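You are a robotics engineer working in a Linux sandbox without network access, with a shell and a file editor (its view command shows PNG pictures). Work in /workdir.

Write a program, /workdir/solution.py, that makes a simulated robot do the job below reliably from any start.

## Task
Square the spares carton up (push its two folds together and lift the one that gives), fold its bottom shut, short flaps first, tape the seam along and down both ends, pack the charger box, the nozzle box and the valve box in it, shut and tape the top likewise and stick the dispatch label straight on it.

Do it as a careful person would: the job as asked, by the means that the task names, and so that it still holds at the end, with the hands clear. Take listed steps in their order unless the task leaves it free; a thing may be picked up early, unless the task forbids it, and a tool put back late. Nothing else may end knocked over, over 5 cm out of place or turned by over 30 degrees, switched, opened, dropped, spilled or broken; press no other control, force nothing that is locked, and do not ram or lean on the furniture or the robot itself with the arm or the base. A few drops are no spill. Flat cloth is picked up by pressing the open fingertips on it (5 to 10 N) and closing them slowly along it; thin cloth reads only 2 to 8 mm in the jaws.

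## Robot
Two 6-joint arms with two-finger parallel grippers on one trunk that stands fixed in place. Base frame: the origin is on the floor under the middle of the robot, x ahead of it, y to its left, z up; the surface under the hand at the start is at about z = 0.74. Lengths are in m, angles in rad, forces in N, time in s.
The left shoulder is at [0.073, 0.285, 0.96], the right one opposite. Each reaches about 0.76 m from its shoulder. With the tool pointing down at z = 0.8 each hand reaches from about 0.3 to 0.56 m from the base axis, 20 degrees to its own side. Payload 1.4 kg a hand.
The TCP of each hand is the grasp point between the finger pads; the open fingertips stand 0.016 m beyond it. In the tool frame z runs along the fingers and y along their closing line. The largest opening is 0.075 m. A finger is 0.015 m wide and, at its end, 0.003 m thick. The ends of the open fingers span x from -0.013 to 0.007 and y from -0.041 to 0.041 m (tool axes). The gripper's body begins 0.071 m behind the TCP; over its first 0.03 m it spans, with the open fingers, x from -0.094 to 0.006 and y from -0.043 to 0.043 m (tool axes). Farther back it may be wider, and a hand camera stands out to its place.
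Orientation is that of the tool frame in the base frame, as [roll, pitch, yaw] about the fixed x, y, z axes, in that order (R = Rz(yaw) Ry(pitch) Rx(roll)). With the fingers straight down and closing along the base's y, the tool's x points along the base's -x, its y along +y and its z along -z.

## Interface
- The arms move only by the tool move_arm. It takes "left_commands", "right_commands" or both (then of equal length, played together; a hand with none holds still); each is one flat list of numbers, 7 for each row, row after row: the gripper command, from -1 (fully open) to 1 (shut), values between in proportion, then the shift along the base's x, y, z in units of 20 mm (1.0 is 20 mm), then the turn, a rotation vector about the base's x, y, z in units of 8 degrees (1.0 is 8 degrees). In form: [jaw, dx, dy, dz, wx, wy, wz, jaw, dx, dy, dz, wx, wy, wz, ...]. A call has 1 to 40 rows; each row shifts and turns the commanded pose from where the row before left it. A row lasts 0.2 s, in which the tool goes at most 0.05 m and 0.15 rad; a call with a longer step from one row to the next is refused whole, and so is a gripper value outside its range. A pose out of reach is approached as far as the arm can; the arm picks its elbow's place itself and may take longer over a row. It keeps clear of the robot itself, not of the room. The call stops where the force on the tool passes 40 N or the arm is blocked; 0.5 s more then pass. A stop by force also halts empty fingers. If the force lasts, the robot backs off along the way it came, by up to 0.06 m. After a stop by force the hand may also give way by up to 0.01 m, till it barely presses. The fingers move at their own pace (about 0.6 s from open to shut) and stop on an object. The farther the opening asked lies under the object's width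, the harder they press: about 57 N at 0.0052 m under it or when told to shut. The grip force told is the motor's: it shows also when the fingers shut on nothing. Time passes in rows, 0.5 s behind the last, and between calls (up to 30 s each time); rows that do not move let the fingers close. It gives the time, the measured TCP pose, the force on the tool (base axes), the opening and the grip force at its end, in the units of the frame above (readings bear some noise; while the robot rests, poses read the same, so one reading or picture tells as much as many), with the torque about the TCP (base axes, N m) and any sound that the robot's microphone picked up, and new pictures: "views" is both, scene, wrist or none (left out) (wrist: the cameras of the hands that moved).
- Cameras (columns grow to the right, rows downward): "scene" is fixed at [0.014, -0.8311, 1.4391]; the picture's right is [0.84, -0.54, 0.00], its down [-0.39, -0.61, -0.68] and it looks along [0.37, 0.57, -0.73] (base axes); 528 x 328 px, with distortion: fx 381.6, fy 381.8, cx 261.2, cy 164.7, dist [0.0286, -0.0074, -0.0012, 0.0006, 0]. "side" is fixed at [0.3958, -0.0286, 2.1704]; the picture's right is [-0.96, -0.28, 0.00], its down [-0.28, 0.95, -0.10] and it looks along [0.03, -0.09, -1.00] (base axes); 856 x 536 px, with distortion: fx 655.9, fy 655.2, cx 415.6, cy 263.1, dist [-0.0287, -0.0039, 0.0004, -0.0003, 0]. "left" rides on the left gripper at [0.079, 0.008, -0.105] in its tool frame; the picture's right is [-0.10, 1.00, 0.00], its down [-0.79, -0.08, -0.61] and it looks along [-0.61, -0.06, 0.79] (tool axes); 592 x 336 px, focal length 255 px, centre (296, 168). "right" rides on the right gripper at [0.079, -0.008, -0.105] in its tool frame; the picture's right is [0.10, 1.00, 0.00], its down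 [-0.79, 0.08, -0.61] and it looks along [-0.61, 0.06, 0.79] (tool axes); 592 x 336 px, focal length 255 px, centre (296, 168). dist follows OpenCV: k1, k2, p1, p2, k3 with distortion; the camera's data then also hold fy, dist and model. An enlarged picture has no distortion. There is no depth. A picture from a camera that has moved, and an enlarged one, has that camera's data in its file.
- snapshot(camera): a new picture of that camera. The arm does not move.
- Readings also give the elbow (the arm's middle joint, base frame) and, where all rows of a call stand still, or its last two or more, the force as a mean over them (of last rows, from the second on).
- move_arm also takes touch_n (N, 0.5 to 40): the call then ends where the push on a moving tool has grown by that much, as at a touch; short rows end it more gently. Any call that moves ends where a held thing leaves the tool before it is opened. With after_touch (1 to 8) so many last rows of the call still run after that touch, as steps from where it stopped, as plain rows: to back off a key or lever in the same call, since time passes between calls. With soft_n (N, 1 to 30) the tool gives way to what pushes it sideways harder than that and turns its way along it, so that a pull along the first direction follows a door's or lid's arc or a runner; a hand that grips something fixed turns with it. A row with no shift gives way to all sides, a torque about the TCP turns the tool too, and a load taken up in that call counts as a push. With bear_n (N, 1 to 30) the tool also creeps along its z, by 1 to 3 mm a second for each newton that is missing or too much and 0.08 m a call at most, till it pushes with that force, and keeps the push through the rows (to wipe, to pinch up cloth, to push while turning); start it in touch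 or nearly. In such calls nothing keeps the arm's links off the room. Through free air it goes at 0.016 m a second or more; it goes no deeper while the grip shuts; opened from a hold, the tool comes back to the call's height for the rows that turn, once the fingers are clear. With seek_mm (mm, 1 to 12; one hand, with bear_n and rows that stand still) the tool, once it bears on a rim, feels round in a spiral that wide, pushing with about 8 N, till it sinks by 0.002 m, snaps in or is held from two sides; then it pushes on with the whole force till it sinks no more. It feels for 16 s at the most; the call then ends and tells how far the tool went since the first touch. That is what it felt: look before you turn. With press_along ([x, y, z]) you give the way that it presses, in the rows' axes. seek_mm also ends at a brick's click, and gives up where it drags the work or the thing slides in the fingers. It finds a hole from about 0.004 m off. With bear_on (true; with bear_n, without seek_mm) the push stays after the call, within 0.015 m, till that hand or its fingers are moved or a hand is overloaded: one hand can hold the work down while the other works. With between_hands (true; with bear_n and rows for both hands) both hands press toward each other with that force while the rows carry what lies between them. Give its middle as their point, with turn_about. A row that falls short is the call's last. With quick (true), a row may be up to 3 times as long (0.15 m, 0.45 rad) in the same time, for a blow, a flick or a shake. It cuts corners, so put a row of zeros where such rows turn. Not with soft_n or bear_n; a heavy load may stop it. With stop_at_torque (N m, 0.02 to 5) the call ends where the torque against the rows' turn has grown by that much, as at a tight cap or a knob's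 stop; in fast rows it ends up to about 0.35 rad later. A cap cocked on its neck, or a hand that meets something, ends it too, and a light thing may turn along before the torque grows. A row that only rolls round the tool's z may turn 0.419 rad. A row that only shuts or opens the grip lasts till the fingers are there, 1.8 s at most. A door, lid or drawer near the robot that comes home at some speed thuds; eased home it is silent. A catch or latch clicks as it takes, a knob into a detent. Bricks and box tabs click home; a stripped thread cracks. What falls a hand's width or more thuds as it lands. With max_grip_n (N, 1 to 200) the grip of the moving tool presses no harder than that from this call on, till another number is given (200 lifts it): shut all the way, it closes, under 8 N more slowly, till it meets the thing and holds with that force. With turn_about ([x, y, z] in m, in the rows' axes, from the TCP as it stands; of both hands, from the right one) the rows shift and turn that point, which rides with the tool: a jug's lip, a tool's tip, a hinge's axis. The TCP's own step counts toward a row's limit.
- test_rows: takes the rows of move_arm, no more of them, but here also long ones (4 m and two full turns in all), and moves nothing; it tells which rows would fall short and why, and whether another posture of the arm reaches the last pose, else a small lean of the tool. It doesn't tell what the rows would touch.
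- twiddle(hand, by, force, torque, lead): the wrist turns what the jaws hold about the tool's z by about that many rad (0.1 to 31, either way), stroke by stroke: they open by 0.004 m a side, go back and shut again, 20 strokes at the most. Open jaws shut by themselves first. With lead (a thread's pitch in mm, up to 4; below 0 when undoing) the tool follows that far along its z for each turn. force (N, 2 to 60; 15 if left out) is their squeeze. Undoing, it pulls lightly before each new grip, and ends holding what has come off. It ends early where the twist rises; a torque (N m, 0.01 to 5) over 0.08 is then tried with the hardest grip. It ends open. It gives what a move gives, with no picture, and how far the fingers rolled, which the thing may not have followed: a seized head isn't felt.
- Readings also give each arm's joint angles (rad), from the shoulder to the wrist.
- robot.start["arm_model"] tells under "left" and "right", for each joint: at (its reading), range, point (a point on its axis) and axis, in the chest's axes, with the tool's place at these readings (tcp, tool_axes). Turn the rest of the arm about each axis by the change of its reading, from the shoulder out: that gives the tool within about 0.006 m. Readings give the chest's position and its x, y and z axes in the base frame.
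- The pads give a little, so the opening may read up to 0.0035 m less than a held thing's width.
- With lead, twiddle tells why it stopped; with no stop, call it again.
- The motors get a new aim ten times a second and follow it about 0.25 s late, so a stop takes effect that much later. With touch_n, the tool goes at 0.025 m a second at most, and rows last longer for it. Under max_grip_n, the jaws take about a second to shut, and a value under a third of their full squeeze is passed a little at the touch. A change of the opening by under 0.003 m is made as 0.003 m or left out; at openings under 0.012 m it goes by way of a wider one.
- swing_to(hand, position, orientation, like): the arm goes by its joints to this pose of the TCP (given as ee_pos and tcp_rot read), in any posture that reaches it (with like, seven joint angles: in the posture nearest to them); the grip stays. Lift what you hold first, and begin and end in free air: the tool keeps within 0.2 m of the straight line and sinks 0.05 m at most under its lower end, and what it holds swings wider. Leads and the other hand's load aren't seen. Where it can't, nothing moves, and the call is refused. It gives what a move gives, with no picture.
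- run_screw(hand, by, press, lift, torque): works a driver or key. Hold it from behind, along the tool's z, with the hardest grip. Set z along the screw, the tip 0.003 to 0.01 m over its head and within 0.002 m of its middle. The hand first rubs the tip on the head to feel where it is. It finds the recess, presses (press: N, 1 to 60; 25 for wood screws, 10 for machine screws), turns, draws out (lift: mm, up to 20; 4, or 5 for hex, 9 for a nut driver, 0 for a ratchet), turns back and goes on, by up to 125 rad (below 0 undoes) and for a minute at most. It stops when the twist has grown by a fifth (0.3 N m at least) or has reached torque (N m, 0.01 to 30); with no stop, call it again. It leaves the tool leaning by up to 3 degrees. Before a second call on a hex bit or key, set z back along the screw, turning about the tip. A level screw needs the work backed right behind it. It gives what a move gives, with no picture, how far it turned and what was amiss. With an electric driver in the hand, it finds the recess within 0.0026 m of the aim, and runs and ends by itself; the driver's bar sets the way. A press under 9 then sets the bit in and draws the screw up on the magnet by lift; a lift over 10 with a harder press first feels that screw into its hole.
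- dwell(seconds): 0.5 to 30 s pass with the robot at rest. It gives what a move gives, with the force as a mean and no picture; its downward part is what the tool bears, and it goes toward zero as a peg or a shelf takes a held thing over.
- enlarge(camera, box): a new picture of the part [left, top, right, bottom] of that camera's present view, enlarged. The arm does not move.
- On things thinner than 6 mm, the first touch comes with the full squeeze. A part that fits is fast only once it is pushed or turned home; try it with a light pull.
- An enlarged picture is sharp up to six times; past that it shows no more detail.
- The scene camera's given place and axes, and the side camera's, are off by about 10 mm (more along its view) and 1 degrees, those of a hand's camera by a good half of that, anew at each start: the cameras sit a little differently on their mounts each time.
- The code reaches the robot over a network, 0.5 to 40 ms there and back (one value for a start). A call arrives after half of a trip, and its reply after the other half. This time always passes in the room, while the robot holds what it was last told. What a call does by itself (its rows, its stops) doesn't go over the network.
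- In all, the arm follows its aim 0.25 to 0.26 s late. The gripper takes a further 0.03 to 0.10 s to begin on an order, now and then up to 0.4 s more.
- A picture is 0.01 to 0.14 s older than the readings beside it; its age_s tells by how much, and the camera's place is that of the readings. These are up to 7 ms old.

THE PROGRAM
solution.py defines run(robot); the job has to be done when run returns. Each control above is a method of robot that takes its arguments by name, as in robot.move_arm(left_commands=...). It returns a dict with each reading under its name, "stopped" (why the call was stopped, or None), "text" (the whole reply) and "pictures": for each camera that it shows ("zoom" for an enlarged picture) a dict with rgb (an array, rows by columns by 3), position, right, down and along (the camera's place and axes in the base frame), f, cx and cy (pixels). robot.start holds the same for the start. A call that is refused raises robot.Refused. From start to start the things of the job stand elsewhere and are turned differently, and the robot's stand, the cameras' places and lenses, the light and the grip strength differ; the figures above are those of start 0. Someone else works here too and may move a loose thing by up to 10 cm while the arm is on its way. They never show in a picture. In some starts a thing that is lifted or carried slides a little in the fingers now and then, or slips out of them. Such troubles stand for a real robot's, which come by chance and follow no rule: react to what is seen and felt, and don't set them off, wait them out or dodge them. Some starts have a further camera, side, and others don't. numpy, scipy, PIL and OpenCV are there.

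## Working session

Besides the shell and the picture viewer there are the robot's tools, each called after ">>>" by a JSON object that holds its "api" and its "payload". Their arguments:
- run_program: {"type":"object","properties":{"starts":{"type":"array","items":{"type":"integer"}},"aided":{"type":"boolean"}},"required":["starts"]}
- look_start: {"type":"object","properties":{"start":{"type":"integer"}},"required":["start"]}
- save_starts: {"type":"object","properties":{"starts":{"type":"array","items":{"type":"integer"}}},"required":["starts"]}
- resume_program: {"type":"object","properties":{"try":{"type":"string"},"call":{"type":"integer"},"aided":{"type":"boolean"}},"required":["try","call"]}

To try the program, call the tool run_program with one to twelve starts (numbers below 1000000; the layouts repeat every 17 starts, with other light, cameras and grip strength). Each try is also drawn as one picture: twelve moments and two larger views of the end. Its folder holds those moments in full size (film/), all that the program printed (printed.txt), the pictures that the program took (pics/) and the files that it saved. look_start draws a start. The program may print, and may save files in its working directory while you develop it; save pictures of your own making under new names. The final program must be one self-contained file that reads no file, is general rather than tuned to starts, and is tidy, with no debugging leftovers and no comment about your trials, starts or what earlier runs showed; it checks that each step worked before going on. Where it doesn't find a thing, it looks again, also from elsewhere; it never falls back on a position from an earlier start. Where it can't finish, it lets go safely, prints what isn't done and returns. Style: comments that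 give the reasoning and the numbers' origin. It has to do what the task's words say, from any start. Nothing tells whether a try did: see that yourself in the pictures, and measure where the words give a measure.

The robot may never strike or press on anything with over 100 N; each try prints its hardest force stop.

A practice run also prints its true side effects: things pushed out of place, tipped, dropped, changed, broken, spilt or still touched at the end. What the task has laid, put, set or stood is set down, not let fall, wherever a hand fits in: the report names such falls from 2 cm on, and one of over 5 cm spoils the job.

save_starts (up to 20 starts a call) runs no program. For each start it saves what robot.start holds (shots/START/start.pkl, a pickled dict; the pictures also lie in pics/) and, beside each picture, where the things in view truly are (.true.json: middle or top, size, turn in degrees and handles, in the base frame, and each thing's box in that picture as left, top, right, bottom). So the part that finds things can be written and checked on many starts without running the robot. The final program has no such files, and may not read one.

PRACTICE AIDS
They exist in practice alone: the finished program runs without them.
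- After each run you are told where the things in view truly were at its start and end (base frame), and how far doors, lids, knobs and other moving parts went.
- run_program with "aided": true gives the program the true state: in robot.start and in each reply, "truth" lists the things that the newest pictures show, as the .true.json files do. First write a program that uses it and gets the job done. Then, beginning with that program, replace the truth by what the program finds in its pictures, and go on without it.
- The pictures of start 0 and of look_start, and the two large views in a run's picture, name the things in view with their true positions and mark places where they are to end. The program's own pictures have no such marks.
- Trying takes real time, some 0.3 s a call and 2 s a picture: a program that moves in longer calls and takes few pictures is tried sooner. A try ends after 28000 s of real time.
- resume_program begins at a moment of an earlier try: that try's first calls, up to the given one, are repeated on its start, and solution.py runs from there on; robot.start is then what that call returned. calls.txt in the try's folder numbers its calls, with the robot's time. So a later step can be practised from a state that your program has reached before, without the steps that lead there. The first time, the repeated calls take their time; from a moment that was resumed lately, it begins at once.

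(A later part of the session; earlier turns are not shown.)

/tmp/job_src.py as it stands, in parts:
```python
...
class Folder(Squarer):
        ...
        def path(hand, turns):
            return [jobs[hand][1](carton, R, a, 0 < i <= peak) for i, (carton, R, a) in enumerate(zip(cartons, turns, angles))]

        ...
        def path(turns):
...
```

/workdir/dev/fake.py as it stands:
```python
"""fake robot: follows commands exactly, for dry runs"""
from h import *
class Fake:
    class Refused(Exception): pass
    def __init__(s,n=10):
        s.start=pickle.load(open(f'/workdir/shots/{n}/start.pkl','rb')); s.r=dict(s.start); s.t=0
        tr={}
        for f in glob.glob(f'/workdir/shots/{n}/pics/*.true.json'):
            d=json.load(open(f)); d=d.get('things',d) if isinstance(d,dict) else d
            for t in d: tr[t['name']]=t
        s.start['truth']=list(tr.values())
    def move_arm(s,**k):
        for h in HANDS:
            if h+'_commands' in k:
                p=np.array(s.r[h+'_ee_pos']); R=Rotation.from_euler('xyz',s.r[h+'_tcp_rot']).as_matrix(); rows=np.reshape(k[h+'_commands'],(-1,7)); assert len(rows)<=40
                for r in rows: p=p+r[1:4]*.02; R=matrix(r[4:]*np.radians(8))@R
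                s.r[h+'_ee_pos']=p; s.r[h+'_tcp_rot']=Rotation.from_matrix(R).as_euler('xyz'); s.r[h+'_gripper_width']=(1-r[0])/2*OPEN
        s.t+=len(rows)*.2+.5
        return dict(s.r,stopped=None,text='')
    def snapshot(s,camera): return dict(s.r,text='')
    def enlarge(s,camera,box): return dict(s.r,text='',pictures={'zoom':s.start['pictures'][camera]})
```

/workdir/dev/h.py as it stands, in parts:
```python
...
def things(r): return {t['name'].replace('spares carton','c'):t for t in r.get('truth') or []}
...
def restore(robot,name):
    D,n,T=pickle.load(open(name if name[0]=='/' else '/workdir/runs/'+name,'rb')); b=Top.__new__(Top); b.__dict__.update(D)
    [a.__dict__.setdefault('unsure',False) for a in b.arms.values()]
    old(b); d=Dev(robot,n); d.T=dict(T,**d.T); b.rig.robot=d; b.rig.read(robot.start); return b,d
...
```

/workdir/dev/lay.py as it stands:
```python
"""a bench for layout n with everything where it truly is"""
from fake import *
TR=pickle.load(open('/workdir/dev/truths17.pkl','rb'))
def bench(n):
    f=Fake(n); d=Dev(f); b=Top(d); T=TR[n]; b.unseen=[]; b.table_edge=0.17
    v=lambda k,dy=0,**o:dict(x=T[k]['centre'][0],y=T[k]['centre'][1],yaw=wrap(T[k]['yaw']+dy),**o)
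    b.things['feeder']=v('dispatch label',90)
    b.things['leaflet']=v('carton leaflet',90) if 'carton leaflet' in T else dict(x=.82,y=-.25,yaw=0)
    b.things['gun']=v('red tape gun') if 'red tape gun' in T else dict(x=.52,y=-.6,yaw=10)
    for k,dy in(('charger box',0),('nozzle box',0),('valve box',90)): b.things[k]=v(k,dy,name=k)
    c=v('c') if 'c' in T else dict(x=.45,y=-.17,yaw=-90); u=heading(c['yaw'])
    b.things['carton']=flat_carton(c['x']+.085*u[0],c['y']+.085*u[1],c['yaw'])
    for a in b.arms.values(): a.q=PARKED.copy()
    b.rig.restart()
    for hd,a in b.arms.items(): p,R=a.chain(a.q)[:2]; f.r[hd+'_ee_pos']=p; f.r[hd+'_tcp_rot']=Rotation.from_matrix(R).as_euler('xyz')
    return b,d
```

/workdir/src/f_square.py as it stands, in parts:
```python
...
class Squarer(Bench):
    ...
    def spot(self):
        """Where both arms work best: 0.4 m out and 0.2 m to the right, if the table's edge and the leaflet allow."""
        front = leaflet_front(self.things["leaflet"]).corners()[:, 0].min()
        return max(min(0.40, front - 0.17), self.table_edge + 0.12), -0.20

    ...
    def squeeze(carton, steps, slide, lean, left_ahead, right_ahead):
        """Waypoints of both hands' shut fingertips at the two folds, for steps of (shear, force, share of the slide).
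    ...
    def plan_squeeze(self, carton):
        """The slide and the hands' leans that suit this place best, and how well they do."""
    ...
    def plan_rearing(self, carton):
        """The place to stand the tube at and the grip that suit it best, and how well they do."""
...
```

>>> {"api": "run_program", "payload": {"starts": [0,1,5,14], "aided": true}}

```text
start 0: the program ran to its end; ended at 406 s after 174 calls; force stops 0; side effects: none; picture: runs/080_start0/film.png
truly, at the start (base frame, m): spares carton middle [0.322, -0.272, 0.742], turned -80.0 degrees; charger box middle [0.295, -0.054, 0.76], turned 86.0 degrees; spares carton inside top [0.278, -0.28, 0.828], turned -80.0 degrees; nozzle box middle [0.295, 0.219, 0.756], turned 100.0 degrees; valve box middle [0.3, 0.092, 0.758], turned -172.0 degrees; dispatch label middle [0.508, 0.052, 0.815], turned -117.0 degrees; spares carton left wall middle [0.316, -0.238, 0.749], turned to 2.0 degrees (shut 90.0, open 0.0); spares carton left bottom flap middle [0.227, -0.253, 0.749], turned to 0.0 degrees (shut 90.0, open 0.0); spares carton front bottom flap middle [0.23, -0.289, 0.742], turned to 0.0 degrees (shut 90.0, open 0.0); spares carton left top flap middle [0.405, -0.222, 0.749], turned to 0.0 degrees (shut 90.0, open 0.0); spares carton front top flap middle [0.415, -0.256, 0.742], turned to 0.0 degrees (shut 90.0, open 0.0); spares carton back wall middle [0.351, -0.44, 0.752], turned to 178.0 degrees (shut 90.0, open 0.0); spares carton back bottom flap middle [0.259, -0.456, 0.752], turned to 0.0 degrees (shut 90.0, open 0.0); spares carton back top flap middle [0.444, -0.424, 0.752], turned to 0.0 degrees (shut 90.0, open 0.0); spares carton right wall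 middle [0.357, -0.475, 0.745], turned to 2.0 degrees (shut 90.0, open 0.0); spares carton right bottom flap middle [0.269, -0.49, 0.745], turned to -0.0 degrees (shut 90.0, open 0.0)
truly, at the end (base frame, m): charger box middle [0.295, -0.054, 0.76], turned 86.0 degrees; spares carton inside top [0.287, -0.255, 0.828], turned -82.0 degrees; nozzle box middle [0.295, 0.219, 0.756], turned 100.0 degrees; valve box middle [0.3, 0.092, 0.758], turned -172.0 degrees; dispatch label middle [0.508, 0.052, 0.815], turned -117.0 degrees; spares carton front bottom flap middle [0.238, -0.262, 0.742], turned to 0.0 degrees (shut 90.0, open 0.0); spares carton back bottom flap middle [0.26, -0.43, 0.751], turned to 0.2 degrees (shut 90.0, open 0.0); spares carton left bottom flap middle [0.237, -0.226, 0.749], turned to 0.0 degrees (shut 90.0, open 0.0); spares carton right bottom flap middle [0.269, -0.464, 0.745], turned to 0.0 degrees (shut 90.0, open 0.0); spares carton left wall middle [0.326, -0.214, 0.749], turned to 2.0 degrees (shut 90.0, open 0.0); spares carton back wall middle [0.353, -0.418, 0.752], turned to 178.0 degrees (shut 90.0, open 0.0); spares carton right wall middle [0.358, -0.453, 0.745], turned to 2.0 degrees (shut 90.0, open 0.0); spares carton left top flap middle [0.415, -0.202, 0.749], turned to 0.0 degrees (shut 90.0, open 0.0); spares carton front top flap middle [0.424, -0.237, 0.742], turned to 0.0 degrees (shut 90.0, open 0.0); spares carton back top flap middle [0.446, -0.405, 0.752], turned to 0.0 degrees (shut 90.0, open 0.0)
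truly, parts that move: spares carton left wall turns from 90 (shut) to 0 (open) degrees: 2 at the start, 2 to 2 on the way, 2 at the end; spares carton left bottom flap turns from 90 (shut) to 0 (open) degrees: 0 at the start, 0 to 0 on the way, 0 at the end; spares carton front bottom flap turns from 90 (shut) to 0 (open) degrees: 0 at the start, 0 to 0 on the way, 0 at the end; spares carton left top flap turns from 90 (shut) to 0 (open) degrees: 0 at the start, 0 to 0 on the way, 0 at the end; spares carton front top flap turns from 90 (shut) to 0 (open) degrees: 0 at the start, 0 to 0 on the way, 0 at the end; spares carton back wall turns from 90 (shut) to 0 (open) degrees: 178 at the start, 178 to 178 on the way, 178 at the end; spares carton back bottom flap turns from 90 (shut) to 0 (open) degrees: 0 at the start, 0 to 0.2 on the way, 0.2 at the end; spares carton back top flap turns from 90 (shut) to 0 (open) degrees: 0 at the start, 0 to 0 on the way, 0 at the end
square: the carton could not be pushed to a place with room; looking again
square: the carton could not be pushed to a place with room; looking again
square: the carton could not be pushed to a place with room; looking again
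square: the carton could not be pushed to a place with room; looking again
square: the carton could not be pushed to a place with room; looking again

start 1: the program ran to its end; ended at 1319 s after 950 calls; force stops 0; side effects: none; picture: runs/080_start1/film.png
truly, at the start (base frame, m): spares carton middle [0.383, -0.194, 0.742], turned -96.0 degrees; charger box middle [0.313, 0.063, 0.76], turned 89.0 degrees; spares carton inside top [0.339, -0.189, 0.828], turned -96.0 degrees; nozzle box middle [0.445, 0.061, 0.756], turned 128.0 degrees; valve box middle [0.363, 0.286, 0.758], turned 166.0 degrees; dispatch label middle [0.556, 0.089, 0.815], turned -90.0 degrees; spares carton left bottom flap middle [0.298, -0.149, 0.749], turned to 0.0 degrees (shut 90.0, open 0.0); spares carton left wall middle [0.387, -0.159, 0.749], turned to 2.0 degrees (shut 90.0, open 0.0); spares carton front bottom flap middle [0.29, -0.184, 0.742], turned to 0.0 degrees (shut 90.0, open 0.0); spares carton left top flap middle [0.477, -0.168, 0.749], turned to 0.0 degrees (shut 90.0, open 0.0); spares carton back wall middle [0.365, -0.362, 0.752], turned to 178.0 degrees (shut 90.0, open 0.0); spares carton back bottom flap middle [0.272, -0.352, 0.752], turned to 0.0 degrees (shut 90.0, open 0.0); spares carton front top flap middle [0.477, -0.204, 0.742], turned to 0.0 degrees (shut 90.0, open 0.0); spares carton back top flap middle [0.459, -0.372, 0.752], turned to 0.0 degrees (shut 90.0, open 0.0); label feeder middle [0.582, 0.088, 0.777], turned -90.0 degrees
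truly, at the end (base frame, m): spares carton middle [0.454, -0.166, 0.792], turned -59.0 degrees; dispatch label middle [0.413, -0.195, 0.845], turned -149.0 degrees; spares carton back top flap middle [0.344, -0.236, 0.843], turned to 90.2 degrees (shut 90.0, open 0.0); spares carton back wall middle [0.307, -0.258, 0.792], turned to 91.0 degrees (shut 90.0, open 0.0); spares carton left top flap middle [0.34, -0.144, 0.836], turned to 94.2 degrees (shut 90.0, open 0.0); spares carton right top flap middle [0.421, -0.28, 0.839], turned to 90.0 degrees (shut 90.0, open 0.0); spares carton front top flap middle [0.417, -0.188, 0.843], turned to 90.2 degrees (shut 90.0, open 0.0); spares carton left wall middle [0.317, -0.108, 0.792], turned to 89.0 degrees (shut 90.0, open 0.0); spares carton right wall middle [0.444, -0.316, 0.792], turned to 89.0 degrees (shut 90.0, open 0.0)
truly, parts that move: spares carton left bottom flap turns from 90 (shut) to 0 (open) degrees: 0 at the start, 0 to 161 on the way, 90.1 at the end; spares carton left wall turns from 90 (shut) to 0 (open) degrees: 2 at the start, 2 to 135 on the way, 89 at the end; spares carton front bottom flap turns from 90 (shut) to 0 (open) degrees: 0 at the start, 0 to 90.3 on the way, 90 at the end; spares carton left top flap turns from 90 (shut) to 0 (open) degrees: 0 at the start, 0 to 161.7 on the way, 94.2 at the end; spares carton back wall turns from 90 (shut) to 0 (open) degrees: 178 at the start, 45 to 178 on the way, 91 at the end; spares carton back bottom flap turns from 90 (shut) to 0 (open) degrees: 0 at the start, -27.9 to 90.3 on the way, 90 at the end; spares carton front top flap turns from 90 (shut) to 0 (open) degrees: 0 at the start, -13.3 to 90.3 on the way, 90.2 at the end; spares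 carton back top flap turns from 90 (shut) to 0 (open) degrees: 0 at the start, -0.5 to 90.3 on the way, 90.2 at the end
take_label: the label is not on its feeder; looking again

start 5: the program ran to its end; ended at 1154 s after 849 calls; force stops 0; side effects: none; picture: runs/080_start5/film.png
truly, at the start (base frame, m): charger box middle [0.341, 0.161, 0.76], turned -58.0 degrees; spares carton inside top [0.395, -0.144, 0.828], turned -74.0 degrees; nozzle box middle [0.45, 0.173, 0.756], turned -93.0 degrees; valve box middle [0.425, 0.288, 0.758], turned 66.0 degrees; dispatch label middle [0.545, 0.111, 0.815], turned -108.0 degrees; spares carton left bottom flap middle [0.342, -0.123, 0.749], turned to 0.0 degrees (shut 90.0, open 0.0); spares carton front bottom flap middle [0.347, -0.158, 0.742], turned to 0.0 degrees (shut 90.0, open 0.0); spares carton left wall middle [0.428, -0.099, 0.749], turned to 2.0 degrees (shut 90.0, open 0.0); spares carton back bottom flap middle [0.393, -0.321, 0.752], turned to 0.0 degrees (shut 90.0, open 0.0); spares carton left top flap middle [0.515, -0.074, 0.749], turned to 0.0 degrees (shut 90.0, open 0.0); spares carton front top flap middle [0.528, -0.107, 0.742], turned to 0.0 degrees (shut 90.0, open 0.0); spares carton right bottom flap middle [0.407, -0.354, 0.745], turned to -0.0 degrees (shut 90.0, open 0.0); spares carton back wall middle [0.484, -0.296, 0.752], turned to 178.0 degrees (shut 90.0, open 0.0); spares carton right wall middle [0.493, -0.33, 0.745], turned to 2.0 degrees (shut 90.0, open 0.0)
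truly, at the end (base frame, m): spares carton middle [0.46, -0.181, 0.792], turned -64.0 degrees; charger box middle [0.374, -0.284, 0.767], turned 125.0 degrees; spares carton inside top [0.383, -0.22, 0.748], turned -64.0 degrees; nozzle box middle [0.476, 0.171, 0.756], turned -93.0 degrees; valve box middle [0.425, 0.288, 0.758], turned 66.0 degrees; dispatch label middle [0.545, 0.111, 0.815], turned -108.0 degrees; red tape gun middle [0.452, -0.572, 0.769], turned 36.0 degrees; spares carton right top flap middle [0.439, -0.333, 0.882], turned to -0.9 degrees (shut 90.0, open 0.0); spares carton right wall middle [0.438, -0.332, 0.792], turned to 87.7 degrees (shut 90.0, open 0.0); spares carton back top flap middle [0.308, -0.265, 0.886], turned to 0.6 degrees (shut 90.0, open 0.0); spares carton right bottom flap middle [0.418, -0.294, 0.746], turned to 89.9 degrees (shut 90.0, open 0.0); spares carton back wall middle [0.308, -0.265, 0.792], turned to 92.3 degrees (shut 90.0, open 0.0); label feeder middle [0.57, 0.104, 0.777], turned -108.0 degrees; spares carton front top flap middle [0.462, -0.181, 0.886], turned to -2.0 degrees (shut 90.0, open 0.0); spares carton back bottom flap middle [0.346, -0.245, 0.742], turned to 90.2 degrees (shut 90.0, open 0.0); spares carton front bottom flap middle [0.422, -0.201, 0.742], turned to 90.2 degrees (shut 90.0, open 0.0)
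truly, parts that move: spares carton left bottom flap turns from 90 (shut) to 0 (open) degrees: 0 at the start, 0 to 164.5 on the way, 91.8 at the end; spares carton front bottom flap turns from 90 (shut) to 0 (open) degrees: 0 at the start, -6.5 to 90.3 on the way, 90.2 at the end; spares carton left wall turns from 90 (shut) to 0 (open) degrees: 2 at the start, 2 to 135 on the way, 87.7 at the end; spares carton back bottom flap turns from 90 (shut) to 0 (open) degrees: 0 at the start, -30.2 to 90.3 on the way, 90.2 at the end; spares carton left top flap turns from 90 (shut) to 0 (open) degrees: 0 at the start, 0 to 0.6 on the way, 0.5 at the end; spares carton front top flap turns from 90 (shut) to 0 (open) degrees: 0 at the start, -15.9 to 2.8 on the way, -2 at the end; spares carton right bottom flap turns from 90 (shut) to 0 (open) degrees: -0 at the start, -0.1 to 153.5 on the way, 89.9 at the end; spares carton back wall turns from 90 (shut) to 0 (open) degrees: 178 at the start, 45 to 178 on the way, 92.3 at the end
shut: a flap is stuck; looking again
pack_box: a move was stopped: stopped in row 4 (left hand): the held thing left the tool; the commanded pose is now the measured one; looking again
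pack_box: a move was stopped: stopped in row 4 (left hand): the held thing left the tool; the commanded pose is now the measured one; looking again

start 14: the program ran to its end; ended at 822 s after 530 calls; force stops 0; side effects: none; picture: runs/080_start14/film.png
truly, at the start (base frame, m): spares carton middle [0.398, -0.179, 0.742], turned -57.0 degrees; charger box middle [0.344, 0.135, 0.76], turned -53.0 degrees; spares carton inside top [0.361, -0.204, 0.828], turned -57.0 degrees; nozzle box middle [0.465, 0.128, 0.756], turned -168.0 degrees; valve box middle [0.6, 0.209, 0.758], turned 57.0 degrees; dispatch label middle [0.582, 0.055, 0.815], turned -94.0 degrees; spares carton left bottom flap middle [0.304, -0.2, 0.749], turned to 0.0 degrees (shut 90.0, open 0.0); spares carton left wall middle [0.379, -0.15, 0.749], turned to 2.0 degrees (shut 90.0, open 0.0); spares carton front bottom flap middle [0.32, -0.231, 0.742], turned to 0.0 degrees (shut 90.0, open 0.0); spares carton left top flap middle [0.454, -0.1, 0.749], turned to 0.0 degrees (shut 90.0, open 0.0); spares carton front top flap middle [0.477, -0.128, 0.742], turned to 0.0 degrees (shut 90.0, open 0.0); spares carton back bottom flap middle [0.414, -0.373, 0.752], turned to 0.0 degrees (shut 90.0, open 0.0); spares carton back wall middle [0.492, -0.321, 0.752], turned to 178.0 degrees (shut 90.0, open 0.0); spares carton back top flap middle [0.57, -0.269, 0.752], turned to 0.0 degrees (shut 90.0, open 0.0); label feeder middle [0.608, 0.053, 0.777], turned -94.0 degrees
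truly, at the end (base frame, m): spares carton middle [0.209, -0.251, 0.872], turned -67.0 degrees; charger box middle [0.344, 0.135, 0.76], turned -53.0 degrees; spares carton inside top [0.286, -0.215, 0.921], turned -67.0 degrees; nozzle box middle [0.465, 0.128, 0.756], turned -168.0 degrees; valve box middle [0.6, 0.209, 0.758], turned 57.0 degrees; dispatch label middle [0.582, 0.055, 0.815], turned -94.0 degrees; spares carton front bottom flap middle [0.204, -0.249, 0.966], turned to 1.2 degrees (shut 90.0, open 0.0); spares carton right bottom flap middle [0.316, -0.287, 0.93], turned to 85.2 degrees (shut 90.0, open 0.0); spares carton right wall middle [0.337, -0.326, 0.881], turned to 90.7 degrees (shut 90.0, open 0.0); spares carton left bottom flap middle [0.239, -0.113, 0.96], turned to 15.8 degrees (shut 90.0, open 0.0); spares carton back bottom flap middle [0.363, -0.177, 0.975], turned to -2.8 degrees (shut 90.0, open 0.0); spares carton front top flap middle [0.216, -0.252, 0.778], turned to 1.7 degrees (shut 90.0, open 0.0); spares carton left wall middle [0.24, -0.103, 0.872], turned to 90.7 degrees (shut 90.0, open 0.0); spares carton back wall middle [0.367, -0.179, 0.881], turned to 89.3 degrees (shut 90.0, open 0.0); spares carton right top flap middle [0.342, -0.328, 0.792], turned to 0.0 degrees (shut 90.0, open 0.0); spares carton left top flap middle [0.245, -0.105, 0.782], turned to 0.3 degrees (shut 90.0, open 0.0)
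truly, parts that move: spares carton left bottom flap turns from 90 (shut) to 0 (open) degrees: 0 at the start, 0 to 32.7 on the way, 15.8 at the end; spares carton left wall turns from 90 (shut) to 0 (open) degrees: 2 at the start, 2 to 135 on the way, 90.7 at the end; spares carton front bottom flap turns from 90 (shut) to 0 (open) degrees: 0 at the start, -4.7 to 1.9 on the way, 1.2 at the end; spares carton left top flap turns from 90 (shut) to 0 (open) degrees: 0 at the start, 0 to 0.3 on the way, 0.3 at the end; spares carton front top flap turns from 90 (shut) to 0 (open) degrees: 0 at the start, -7.8 to 2.5 on the way, 1.7 at the end; spares carton back bottom flap turns from 90 (shut) to 0 (open) degrees: 0 at the start, -28.1 to 2.9 on the way, -2.8 at the end; spares carton back wall turns from 90 (shut) to 0 (open) degrees: 178 at the start, 45 to 178 on the way, 89.3 at the end; spares carton back top flap turns from 90 (shut) to 0 (open) degrees: 0 at the start, 0 to 13.7 on the way, 0.9 at the end
stand_up: the carton is not as it should be; looking again
stand_up: the carton is not where it was; looking again
stand_up: the carton is not where it was; looking again
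shut: a flap is stuck; looking again
shut: a flap is stuck; looking again
```

```bash
cd /workdir; dev/V 080; echo; dev/U 080_start0 22 170
```

```text
080_start0: survey@68
  !77 the carton could not be pushed to a place with room square:1499, bring:1448
   RECOVERED@100
  !100 the carton could not be pushed to a place with room square:1499, bring:1448
   RECOVERED@123
  !123 the carton could not be pushed to a place with room square:1499, bring:1448
   RECOVERED@146
  !146 the carton could not be pushed to a place with room square:1499, bring:1448
   RECOVERED@169
  !169 the carton could not be pushed to a place with room square:1499, bring:1448
   GAVE UP@174 cpu 115@174 406s
080_start1: survey@68 square@101 stand_up@120 shut@288 seal@428 lay_down@450 stand_up@469 charger@502 nozzle@535 valve@573 shut@724 seal@844
  !853 the label is not on its feeder take_label:2376
   RECOVERED@870 take_labe@890 stick_lab@912 tidy_gun@943 tidy_gun@949 END [] gun 5,0,0(0.66 169)@950 cpu 118@950 1319s
080_start14: survey@68 square@101
  !125 the carton is not as it should be stand_up:1591, bring:1445, shove:1424, see_carton:1357
   RECOVERED@148
  !155 the carton is not where it was stand_up:1597, glance:1260
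   RECOVERED@178
  !185 the carton is not where it was stand_up:1597, glance:1260
   RECOVERED@208 square@239 stand_up@272
  !302 a flap is stuck shut:1783, crease:1745, push_short:1739, press:1657
   RECOVERED@326
  !525 a flap is stuck shut:1786, fold_longs:1762, press:1657
   GAVE UP@530 cpu 89@530 822s
080_start5: survey@69 square@102 stand_up@121
  !365 a flap is stuck shut:1783, crease:1745, push_short:1739, press:1657
   RECOVERED@388 shut@561 seal@694 lay_down@716 stand_up@735 charger@768
  !785 a move was stopped: stopped in row 4 (left hand): the held thing left the tool; the commanded pose is now the measured one pack_box:2262, take_box:2222, move:452, play:40
   RECOVERED@807
  !824 a move was stopped: stopped in row 4 (left hand): the held thing left the tool; the commanded pose is now the measured one pack_box:2262, take_box:2222, move:452, play:40
  
  !832 the left hand has lost its hold get_clear:2515, put_box:2249, see_box:2226, see_held:1276
   RECOVERED@849 CRASH Traceback (most recent call last):@849
    File "/workdir/dev/h.py", line 164, in whole
      b.work(b.next_step); left=b.finish(); d.log('END',left,compare(b,d.T,'gun'))
      ~~~~~~^^^^^^^^^^^^^
    File "/workdir/runs/080_start5/job_src.txt", line 2553, in work
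      step[0](*step[1:])
      ~~~~~~~^^^^^^^^^^^
    File "/workdir/runs/080_start5/job_src.txt", line 2255, in pack_box
      self.refresh(name)
      ~~~~~~~~~~~~^^^^^^
    File "/workdir/runs/080_start5/job_src.txt", line 1291, in refresh
      middle = np.mean([self.centre(name) for name in own], axis=0)
                        ~~~~~~~~~~~^^^^^^
    File "/workdir/runs/080_start5/job_src.txt", line 1250, in centre
      return np.mean([block.centre for block in obstacle(name, self.things[name])], axis=0)
                                                               ~~~~~~~~~~~^^^^^^
  KeyError: 'nozzle box' cpu 112@849 1154s

== 080_start0_*tail: cannot open '/workdir/runs/080_start0_*/log.txt' for reading: No such file or directory
```

```bash
cd /workdir; cat dev/L; cat > dev/G <<'E'
#!/usr/bin/env python
"""G RUN from to [width]: the log between two calls, compact"""
import sys,glob,re
d=glob.glob(f'/workdir/runs/{sys.argv[1]}*')[0]; a,b=int(sys.argv[2]),int(sys.argv[3]); W=int(sys.argv[4]) if len(sys.argv)>4 else 190
for l in open(d+'/log.txt'):
    m=re.match(r'\[(\d+) (\d+)s\] (.*)',l)
    if m and a<=int(m[1])<=b and "heard: rip'" not in l:
        x=m[3]
        for p,q in((r'wall\(([-0-9.]+),([-0-9.]+),([-0-9.]+)\)',r'\1,\2,\3'),('miss|felt',''),(' (left|right) end ',' '),(r'\[ +','['),(r'  +',' '),(r'\. ',' '),(r'\.\]',']'),(r' t -,-,-,-| b -,-,-,-',''),(r'(\| *)+$',''),(r'\| \|','|'),(' tilt 90','')): x=re.sub(p,q,x)
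        print(m[1],x[:W])
E
chmod +x dev/G; dev/G 080_start0 60 100; python - <<'E'
import sys; sys.path.insert(0,'/workdir/dev')
from lay import *
b,d=restore(Fake(0),'080_start0/state_100.pkl'); print({k:np.round([v['x'],v['y'],v['yaw']],3) for k,v in b.things.items()},b.spot(),b.table_edge)
c=b.carton; e,plan,tube=b.plan_squeeze(c); print(e,plan,b.plan_rearing(tube)[0])
steps = [(0, 0, 0), (30, 1, 0), (65, 1, 0), (65, 1, 0.5), (65, 1, 1), (110, 1, 1)]
l,r=b.squeeze(c,steps,*plan);print(why(b,'left',l,'carton')); print(why(b,'right',r,'carton',beside=l))
E
```

```text
#!/bin/bash
# logs of the last run (or run $1), filtered; $2 = tail count; $3 = sed expr
r=${1:-$(ls /workdir/runs | tail -1 | cut -c1-3)}; [ "$r" = . ] && r=$(ls /workdir/runs | tail -1 | cut -c1-3)
for d in /workdir/runs/${r}_*; do echo "== ${d##*/}"; tail -n ${2:-60} $d/log.txt | sed -E 's/ t ((-?[0-4](\.[0-9])?|-),){3}(-?[0-4](\.[0-9])?|-)( |$)/ /; s/ tilt 90//; s/ [bt] (-?0?,){3}-?0?( |$)/ /g' | cut -c1-${3:-220}; done
68 fee 18,1,1(0.57 185) lea 21,-1,-0(0.44 171) cha 16,2,-0(0.71 340) noz 11,4,0(0.56 98) val 13,2,3(0.47 67) edge 0.222
68 DONE survey 0 
68 bring [0.44 -0.32 0.747] -85 0.8 
77 see_carton carton x 0.358 y -0.331 yaw -83 shear 2 lying 1 (0.84 341) | sh 2.0 b 0,0,0,0 t 0,-,0,0 0.331,-0.249,0.742 yaw -82 tilt 0
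77 trouble: the carton could not be pushed to a place with room ['work:2553', 'square:1499', 'bring:1448']
78 bent right 4 J4 ['work', 'get_clear']
78 bent right 8 J4 ['work', 'get_clear']
88 see_carton carton x 0.358 y -0.331 yaw -83 shear 2 lying 1 (0.90 446) | sh 2.0 b 0,0,0,0 t 0,-,0,0 0.331,-0.249,0.742 yaw -82 tilt 0
94 refresh charger box x 0.312 y -0.050 yaw -94 (0.59 99) | cha 16,3,-0(0.59 99)
94 refresh nozzle box x 0.305 y 0.223 yaw -81 (0.52 64) | noz 10,4,-1(0.52 64)
94 refresh valve box x 0.317 y 0.096 yaw -82 (0.48 82) | val 17,3,-0(0.48 82)
100 refresh gun x 0.495 y -0.712 yaw 21 (0.59 128) | gun 20,3,0(0.59 128)
100 RECOVERED
100 bring [0.44 -0.32 0.746] -85 0.8 
100 trouble: the carton could not be pushed to a place with room ['work:2553', 'square:1499', 'bring:1448']
{'carton': array([  0.358,  -0.331, -82.664]), 'leaflet': array([ 0.724, -0.325, 10.839]), 'gun': array([ 0.495, -0.712, 21.216]), 'feeder': array([  0.527,   0.054, -26.22 ]), 'charger box': array([  0.312,  -0.05 , -94.152]), 'nozzle box': array([  0.305,   0.223, -81.016]), 'valve box': array([  0.317,   0.096, -82.371])} (0.4, -0.2) 0.22200000000000014
-1.0108568681066965 [0.0, 15, 40, -5] -0.49632678898387816
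J5 0.73 charg -15 | J5 0.73 charg -9 | J5 0.73 charg 9 | J5 0.81 charg 1 | J6 0.81 charg -5 | J3 0.76 charg -13
J4 0.55 table 40 | J4 0.54 self 69 | J4 0.54 self 69 | J4 0.54 self 69 | J4 0.54 self 69 | J4 0.73 self 76
```

View /workdir/runs/080_start0/pics/000_side.png

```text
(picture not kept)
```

```bash
cd /workdir; dev/G 080_start14 68 330 170 | grep -v "^[0-9]* (\|refresh"
```

```text
68 gun 5,-2,0(0.88 399) fee 2,-4,-1(0.54 168) lea 8,-5,-0(0.49 235) cha 2,-2,-0(0.64 188) noz 2,-2,-1(0.65 135) val 3,-7,0(0.58 69) edge 0.262
68 DONE survey 0 
69 plan [0.08 25 10 25 ] 0.838 | sh 2.0 b 0,-,0,0 
75 glance carton x 0.448 y -0.254 yaw -57 shear 2 lying 1 (0.60 246) | sh 2.0 b 0,-,0,0 t 0,-0,0,- 0.398,-0.179,0.742 yaw -57 tilt 0
89 left off | sh 116 b 0,-0,1.7,0 t 0,-0,-,0 0.435,-0.235,0.743 yaw -55 tilt 2 | r [-19 4 -21] [-1 1 -1]
101 see_carton carton x 0.432 y -0.236 yaw -57 shear 88 lying 1 (0.54 203) | sh 88 b 0,1,1.0,0 t 0,-0,-,0 0.430,-0.230,0.742 yaw -57 tilt 0
101 DONE square 0 
101 bring [0.44 -0.24 0.828] -80 1.0 
111 see_carton carton NOT FOUND | sh 57 b 0,1,1.0,0 t 0,-,0,0 0.440,-0.232,0.742 yaw -60 tilt 0
125 see_carton carton NOT FOUND | sh 57 b 0,1,1.0,0 t 0,-,0,0 0.440,-0.232,0.742 yaw -60 tilt 0
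125 trouble: the carton is not as it should be ['stand_up:1591', 'bring:1445', 'shove:1424', 'see_carton:1357']
136 see_carton carton x 0.451 y -0.255 yaw -61 shear 76 lying 1 (0.34 151) | sh 57 b 0,1,1.0,0 t 0,-0,-,0 0.440,-0.232,0.742 yaw -60 tilt 0
148 RECOVERED
149 plan [-0.04 70 38 ] 1.0 [0.4 -0.2 0.877] | sh 57 b -,1,1.0,0 t -,-0,-,0 0.440,-0.232,0.742 yaw -60 tilt 0 
155 glance carton NOT FOUND | sh 57 b 0,1,1.0,0 t 0,-,0,0 0.440,-0.232,0.742 yaw -60 tilt 0
155 trouble: the carton is not where it was ['work:2553', 'stand_up:1597', 'glance:1260']
166 see_carton carton x 0.454 y -0.260 yaw -61 shear 72 lying 1 (0.35 144) | sh 57 b 0,1,1.0,0 t 0,-0,-,0 0.440,-0.232,0.742 yaw -60 tilt 0
178 RECOVERED
179 plan [-0.04 70 38 ] 1.0 [0.4 -0.2 0.877] | sh 57 b -,1,1.0,0 t -,-0,-,0 0.440,-0.232,0.742 yaw -60 tilt 0 
185 glance carton NOT FOUND | sh 57 b 0,1,1.0,0 t 0,-,0,0 0.440,-0.232,0.742 yaw -60 tilt 0
185 trouble: the carton is not where it was ['work:2553', 'stand_up:1597', 'glance:1260']
196 see_carton carton x 0.464 y -0.276 yaw -60 shear 58 lying 1 (0.60 262) | sh 57 b 0,1,1.0,0 t 0,-,0,0 0.440,-0.232,0.742 yaw -60 tilt 0
208 RECOVERED
209 plan [0 35 10 25] 1.0 | sh 57 b -,1,1.0,0 t -,-0,-,0 0.440,-0.232,0.742 yaw -60 tilt 0 
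217 glance carton x 0.466 y -0.275 yaw -60 shear 58 lying 1 (0.60 204) | sh 57 b 0,1,1.0,0 t 0,-0,-,0 0.440,-0.232,0.742 yaw -60 tilt 0
227 left off | sh 124 b 0,1,1.0,0 t 0,-0,-,0 0.447,-0.249,0.742 yaw -62 tilt 0 | r [-16 2 -20] [-1 1 0]
239 see_carton carton x 0.442 y -0.232 yaw -63 shear 93 lying 1 (0.57 217) | sh 93 b 0,1,1.0,0 t 0,-0,-,0 0.443,-0.231,0.742 yaw -62 tilt 0
239 DONE square 0 
240 plan [-0.04 70 38 ] 0.699 [0.4 -0.2 0.877] | sh 93 b 0,1,1.0,0 t 0,-0,-,0 0.443,-0.231,0.742 yaw -62 tilt 0 
245 glance carton x 0.443 y -0.231 yaw -62 shear 93 lying 1 (0.42 124) | sh 93 b 0,1,1.0,0 t 0,-0,-,0 0.443,-0.231,0.742 yaw -62 tilt 0
249 up 0.003 | sh 91 b 0,1,1,-14 t 0,-,1.4,0 0.279,-0.252,0.887 yaw -61 tilt 79 
258 see_carton carton NOT FOUND | sh 86 b 0,1,1,-8.3 t 0,0,1.0,- 0.296,-0.233,0.876 yaw -62
272 see_carton carton 0 2 near -1 far -8 x 0.378 y -0.201 yaw -63 shear 86 (0.48 425) | sh 86 b 0,1,1,-8.3 t 0,0,1.0,- 0.296,-0.233,0.876 yaw -62
272 DONE stand_up 0 
272 plan right 90/11 90/6 62/0 -0.123 
273 pinch [-0.09, 50, -1] 0.494 
279 glance carton 0 2 near -1 far -8 x 0.380 y -0.199 yaw -63 shear 86 (0.36 134) | sh 86 b 0,1,1,-8.3 t 0,0,1.0,- 0.296,-0.233,0.876 yaw -62
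284   | sh 86 b 1,2.9,-0,-8.3 t 0,0,1,- 0.296,-0.234,0.876 yaw -62 | l [-1 2 1] [1 -2 -1] r [-1 -1 -3] [0 1 1]
286   | sh 92 b 1,8.5,-0,-8.3 t 0,0,1,- 0.296,-0.235,0.876 yaw -63 | l [-1 1 1] [1 -2 0] r [-2 -4 -3] [-1 2 1]
288   | sh 97 b 1,12,-0,-8.3 t 0,0,1,- 0.296,-0.235,0.876 yaw -63 | l [-1 1 1] [2 -3 0] r [0 -5 -4] [-2 4 0]
290   | sh 100 b 1,15,-1,-8.3 t 0,0,1,- 0.296,-0.235,0.876 yaw -63 | l [0 1 1] [2 -3 0] r [4 -8 -4] [-2 4 -1]
294   | sh 103 b 1,16,-1.5,-8.3 t 0,0,1.2,- 0.297,-0.235,0.877 yaw -63 | l [0 1 2] [3 -6 -1] r [16 -17 -9] [-5 8 -2]
298   | sh 103 b 1,17,-1.9,-8.3 t 0,0,1.2,- 0.297,-0.234,0.877 yaw -64 | l [0 1 1] [2 -5 -1] r [28 -35 -3] [-5 10 -6]
302   | sh 103 b 1,18,-2.0,-8.3 t 0,0,1.1,- 0.297,-0.234,0.876 yaw -64 | l [0 1 1] [2 -3 -1] r [31 -42 10] [-3 10 -13]
302 trouble: a flap is stuck ['shut:1783', 'crease:1745', 'push_short:1739', 'press:1657']
314 see_carton carton 0 8 near -1 far -10 x 0.342 y -0.167 yaw -65 shear 96 (0.40 186) | sh 96 b 1,6.9,-0,-8.3 t 0,0,1.0,- 0.267,-0.210,0.876 yaw -64
326 RECOVERED
326 plan right 90/6 64/0 0.164 
327 pinch [-0.09, 40, -1] 1.0 
```

```bash
cd /workdir && wc -l src/*.py && ls dev
```

```text
   117 src/a_base.py
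   447 src/b_arm.py
   261 src/c_vision.py
   163 src/d_things.py
   339 src/e_look.py
   283 src/f_square.py
   204 src/g_flaps.py
   255 src/h_tape.py
   220 src/i_pack.py
   196 src/j_label.py
    96 src/z_job.py
  2581 total
G
L
M
R
S
T
U
V
W
__pycache__
base.py
cache
cal.pkl
calfit.py
calfit2.py
camfit.py
crop.py
dry.py
ed.py
fake.py
fiterr.py
fitkin.py
flaptest.py
full.py
geom.py
h.py
kin.py
l
lay.py
layouts.py
off.py
ortho.py
rig2.py
search1.py
search2.py
search3.py
search4.py
search5.py
search6.py
search7.py
sheet.py
showfit.py
showgun.py
sph.py
stubs.py
survey.py
t1.py
t2.py
truths.pkl
truths17.pkl
```

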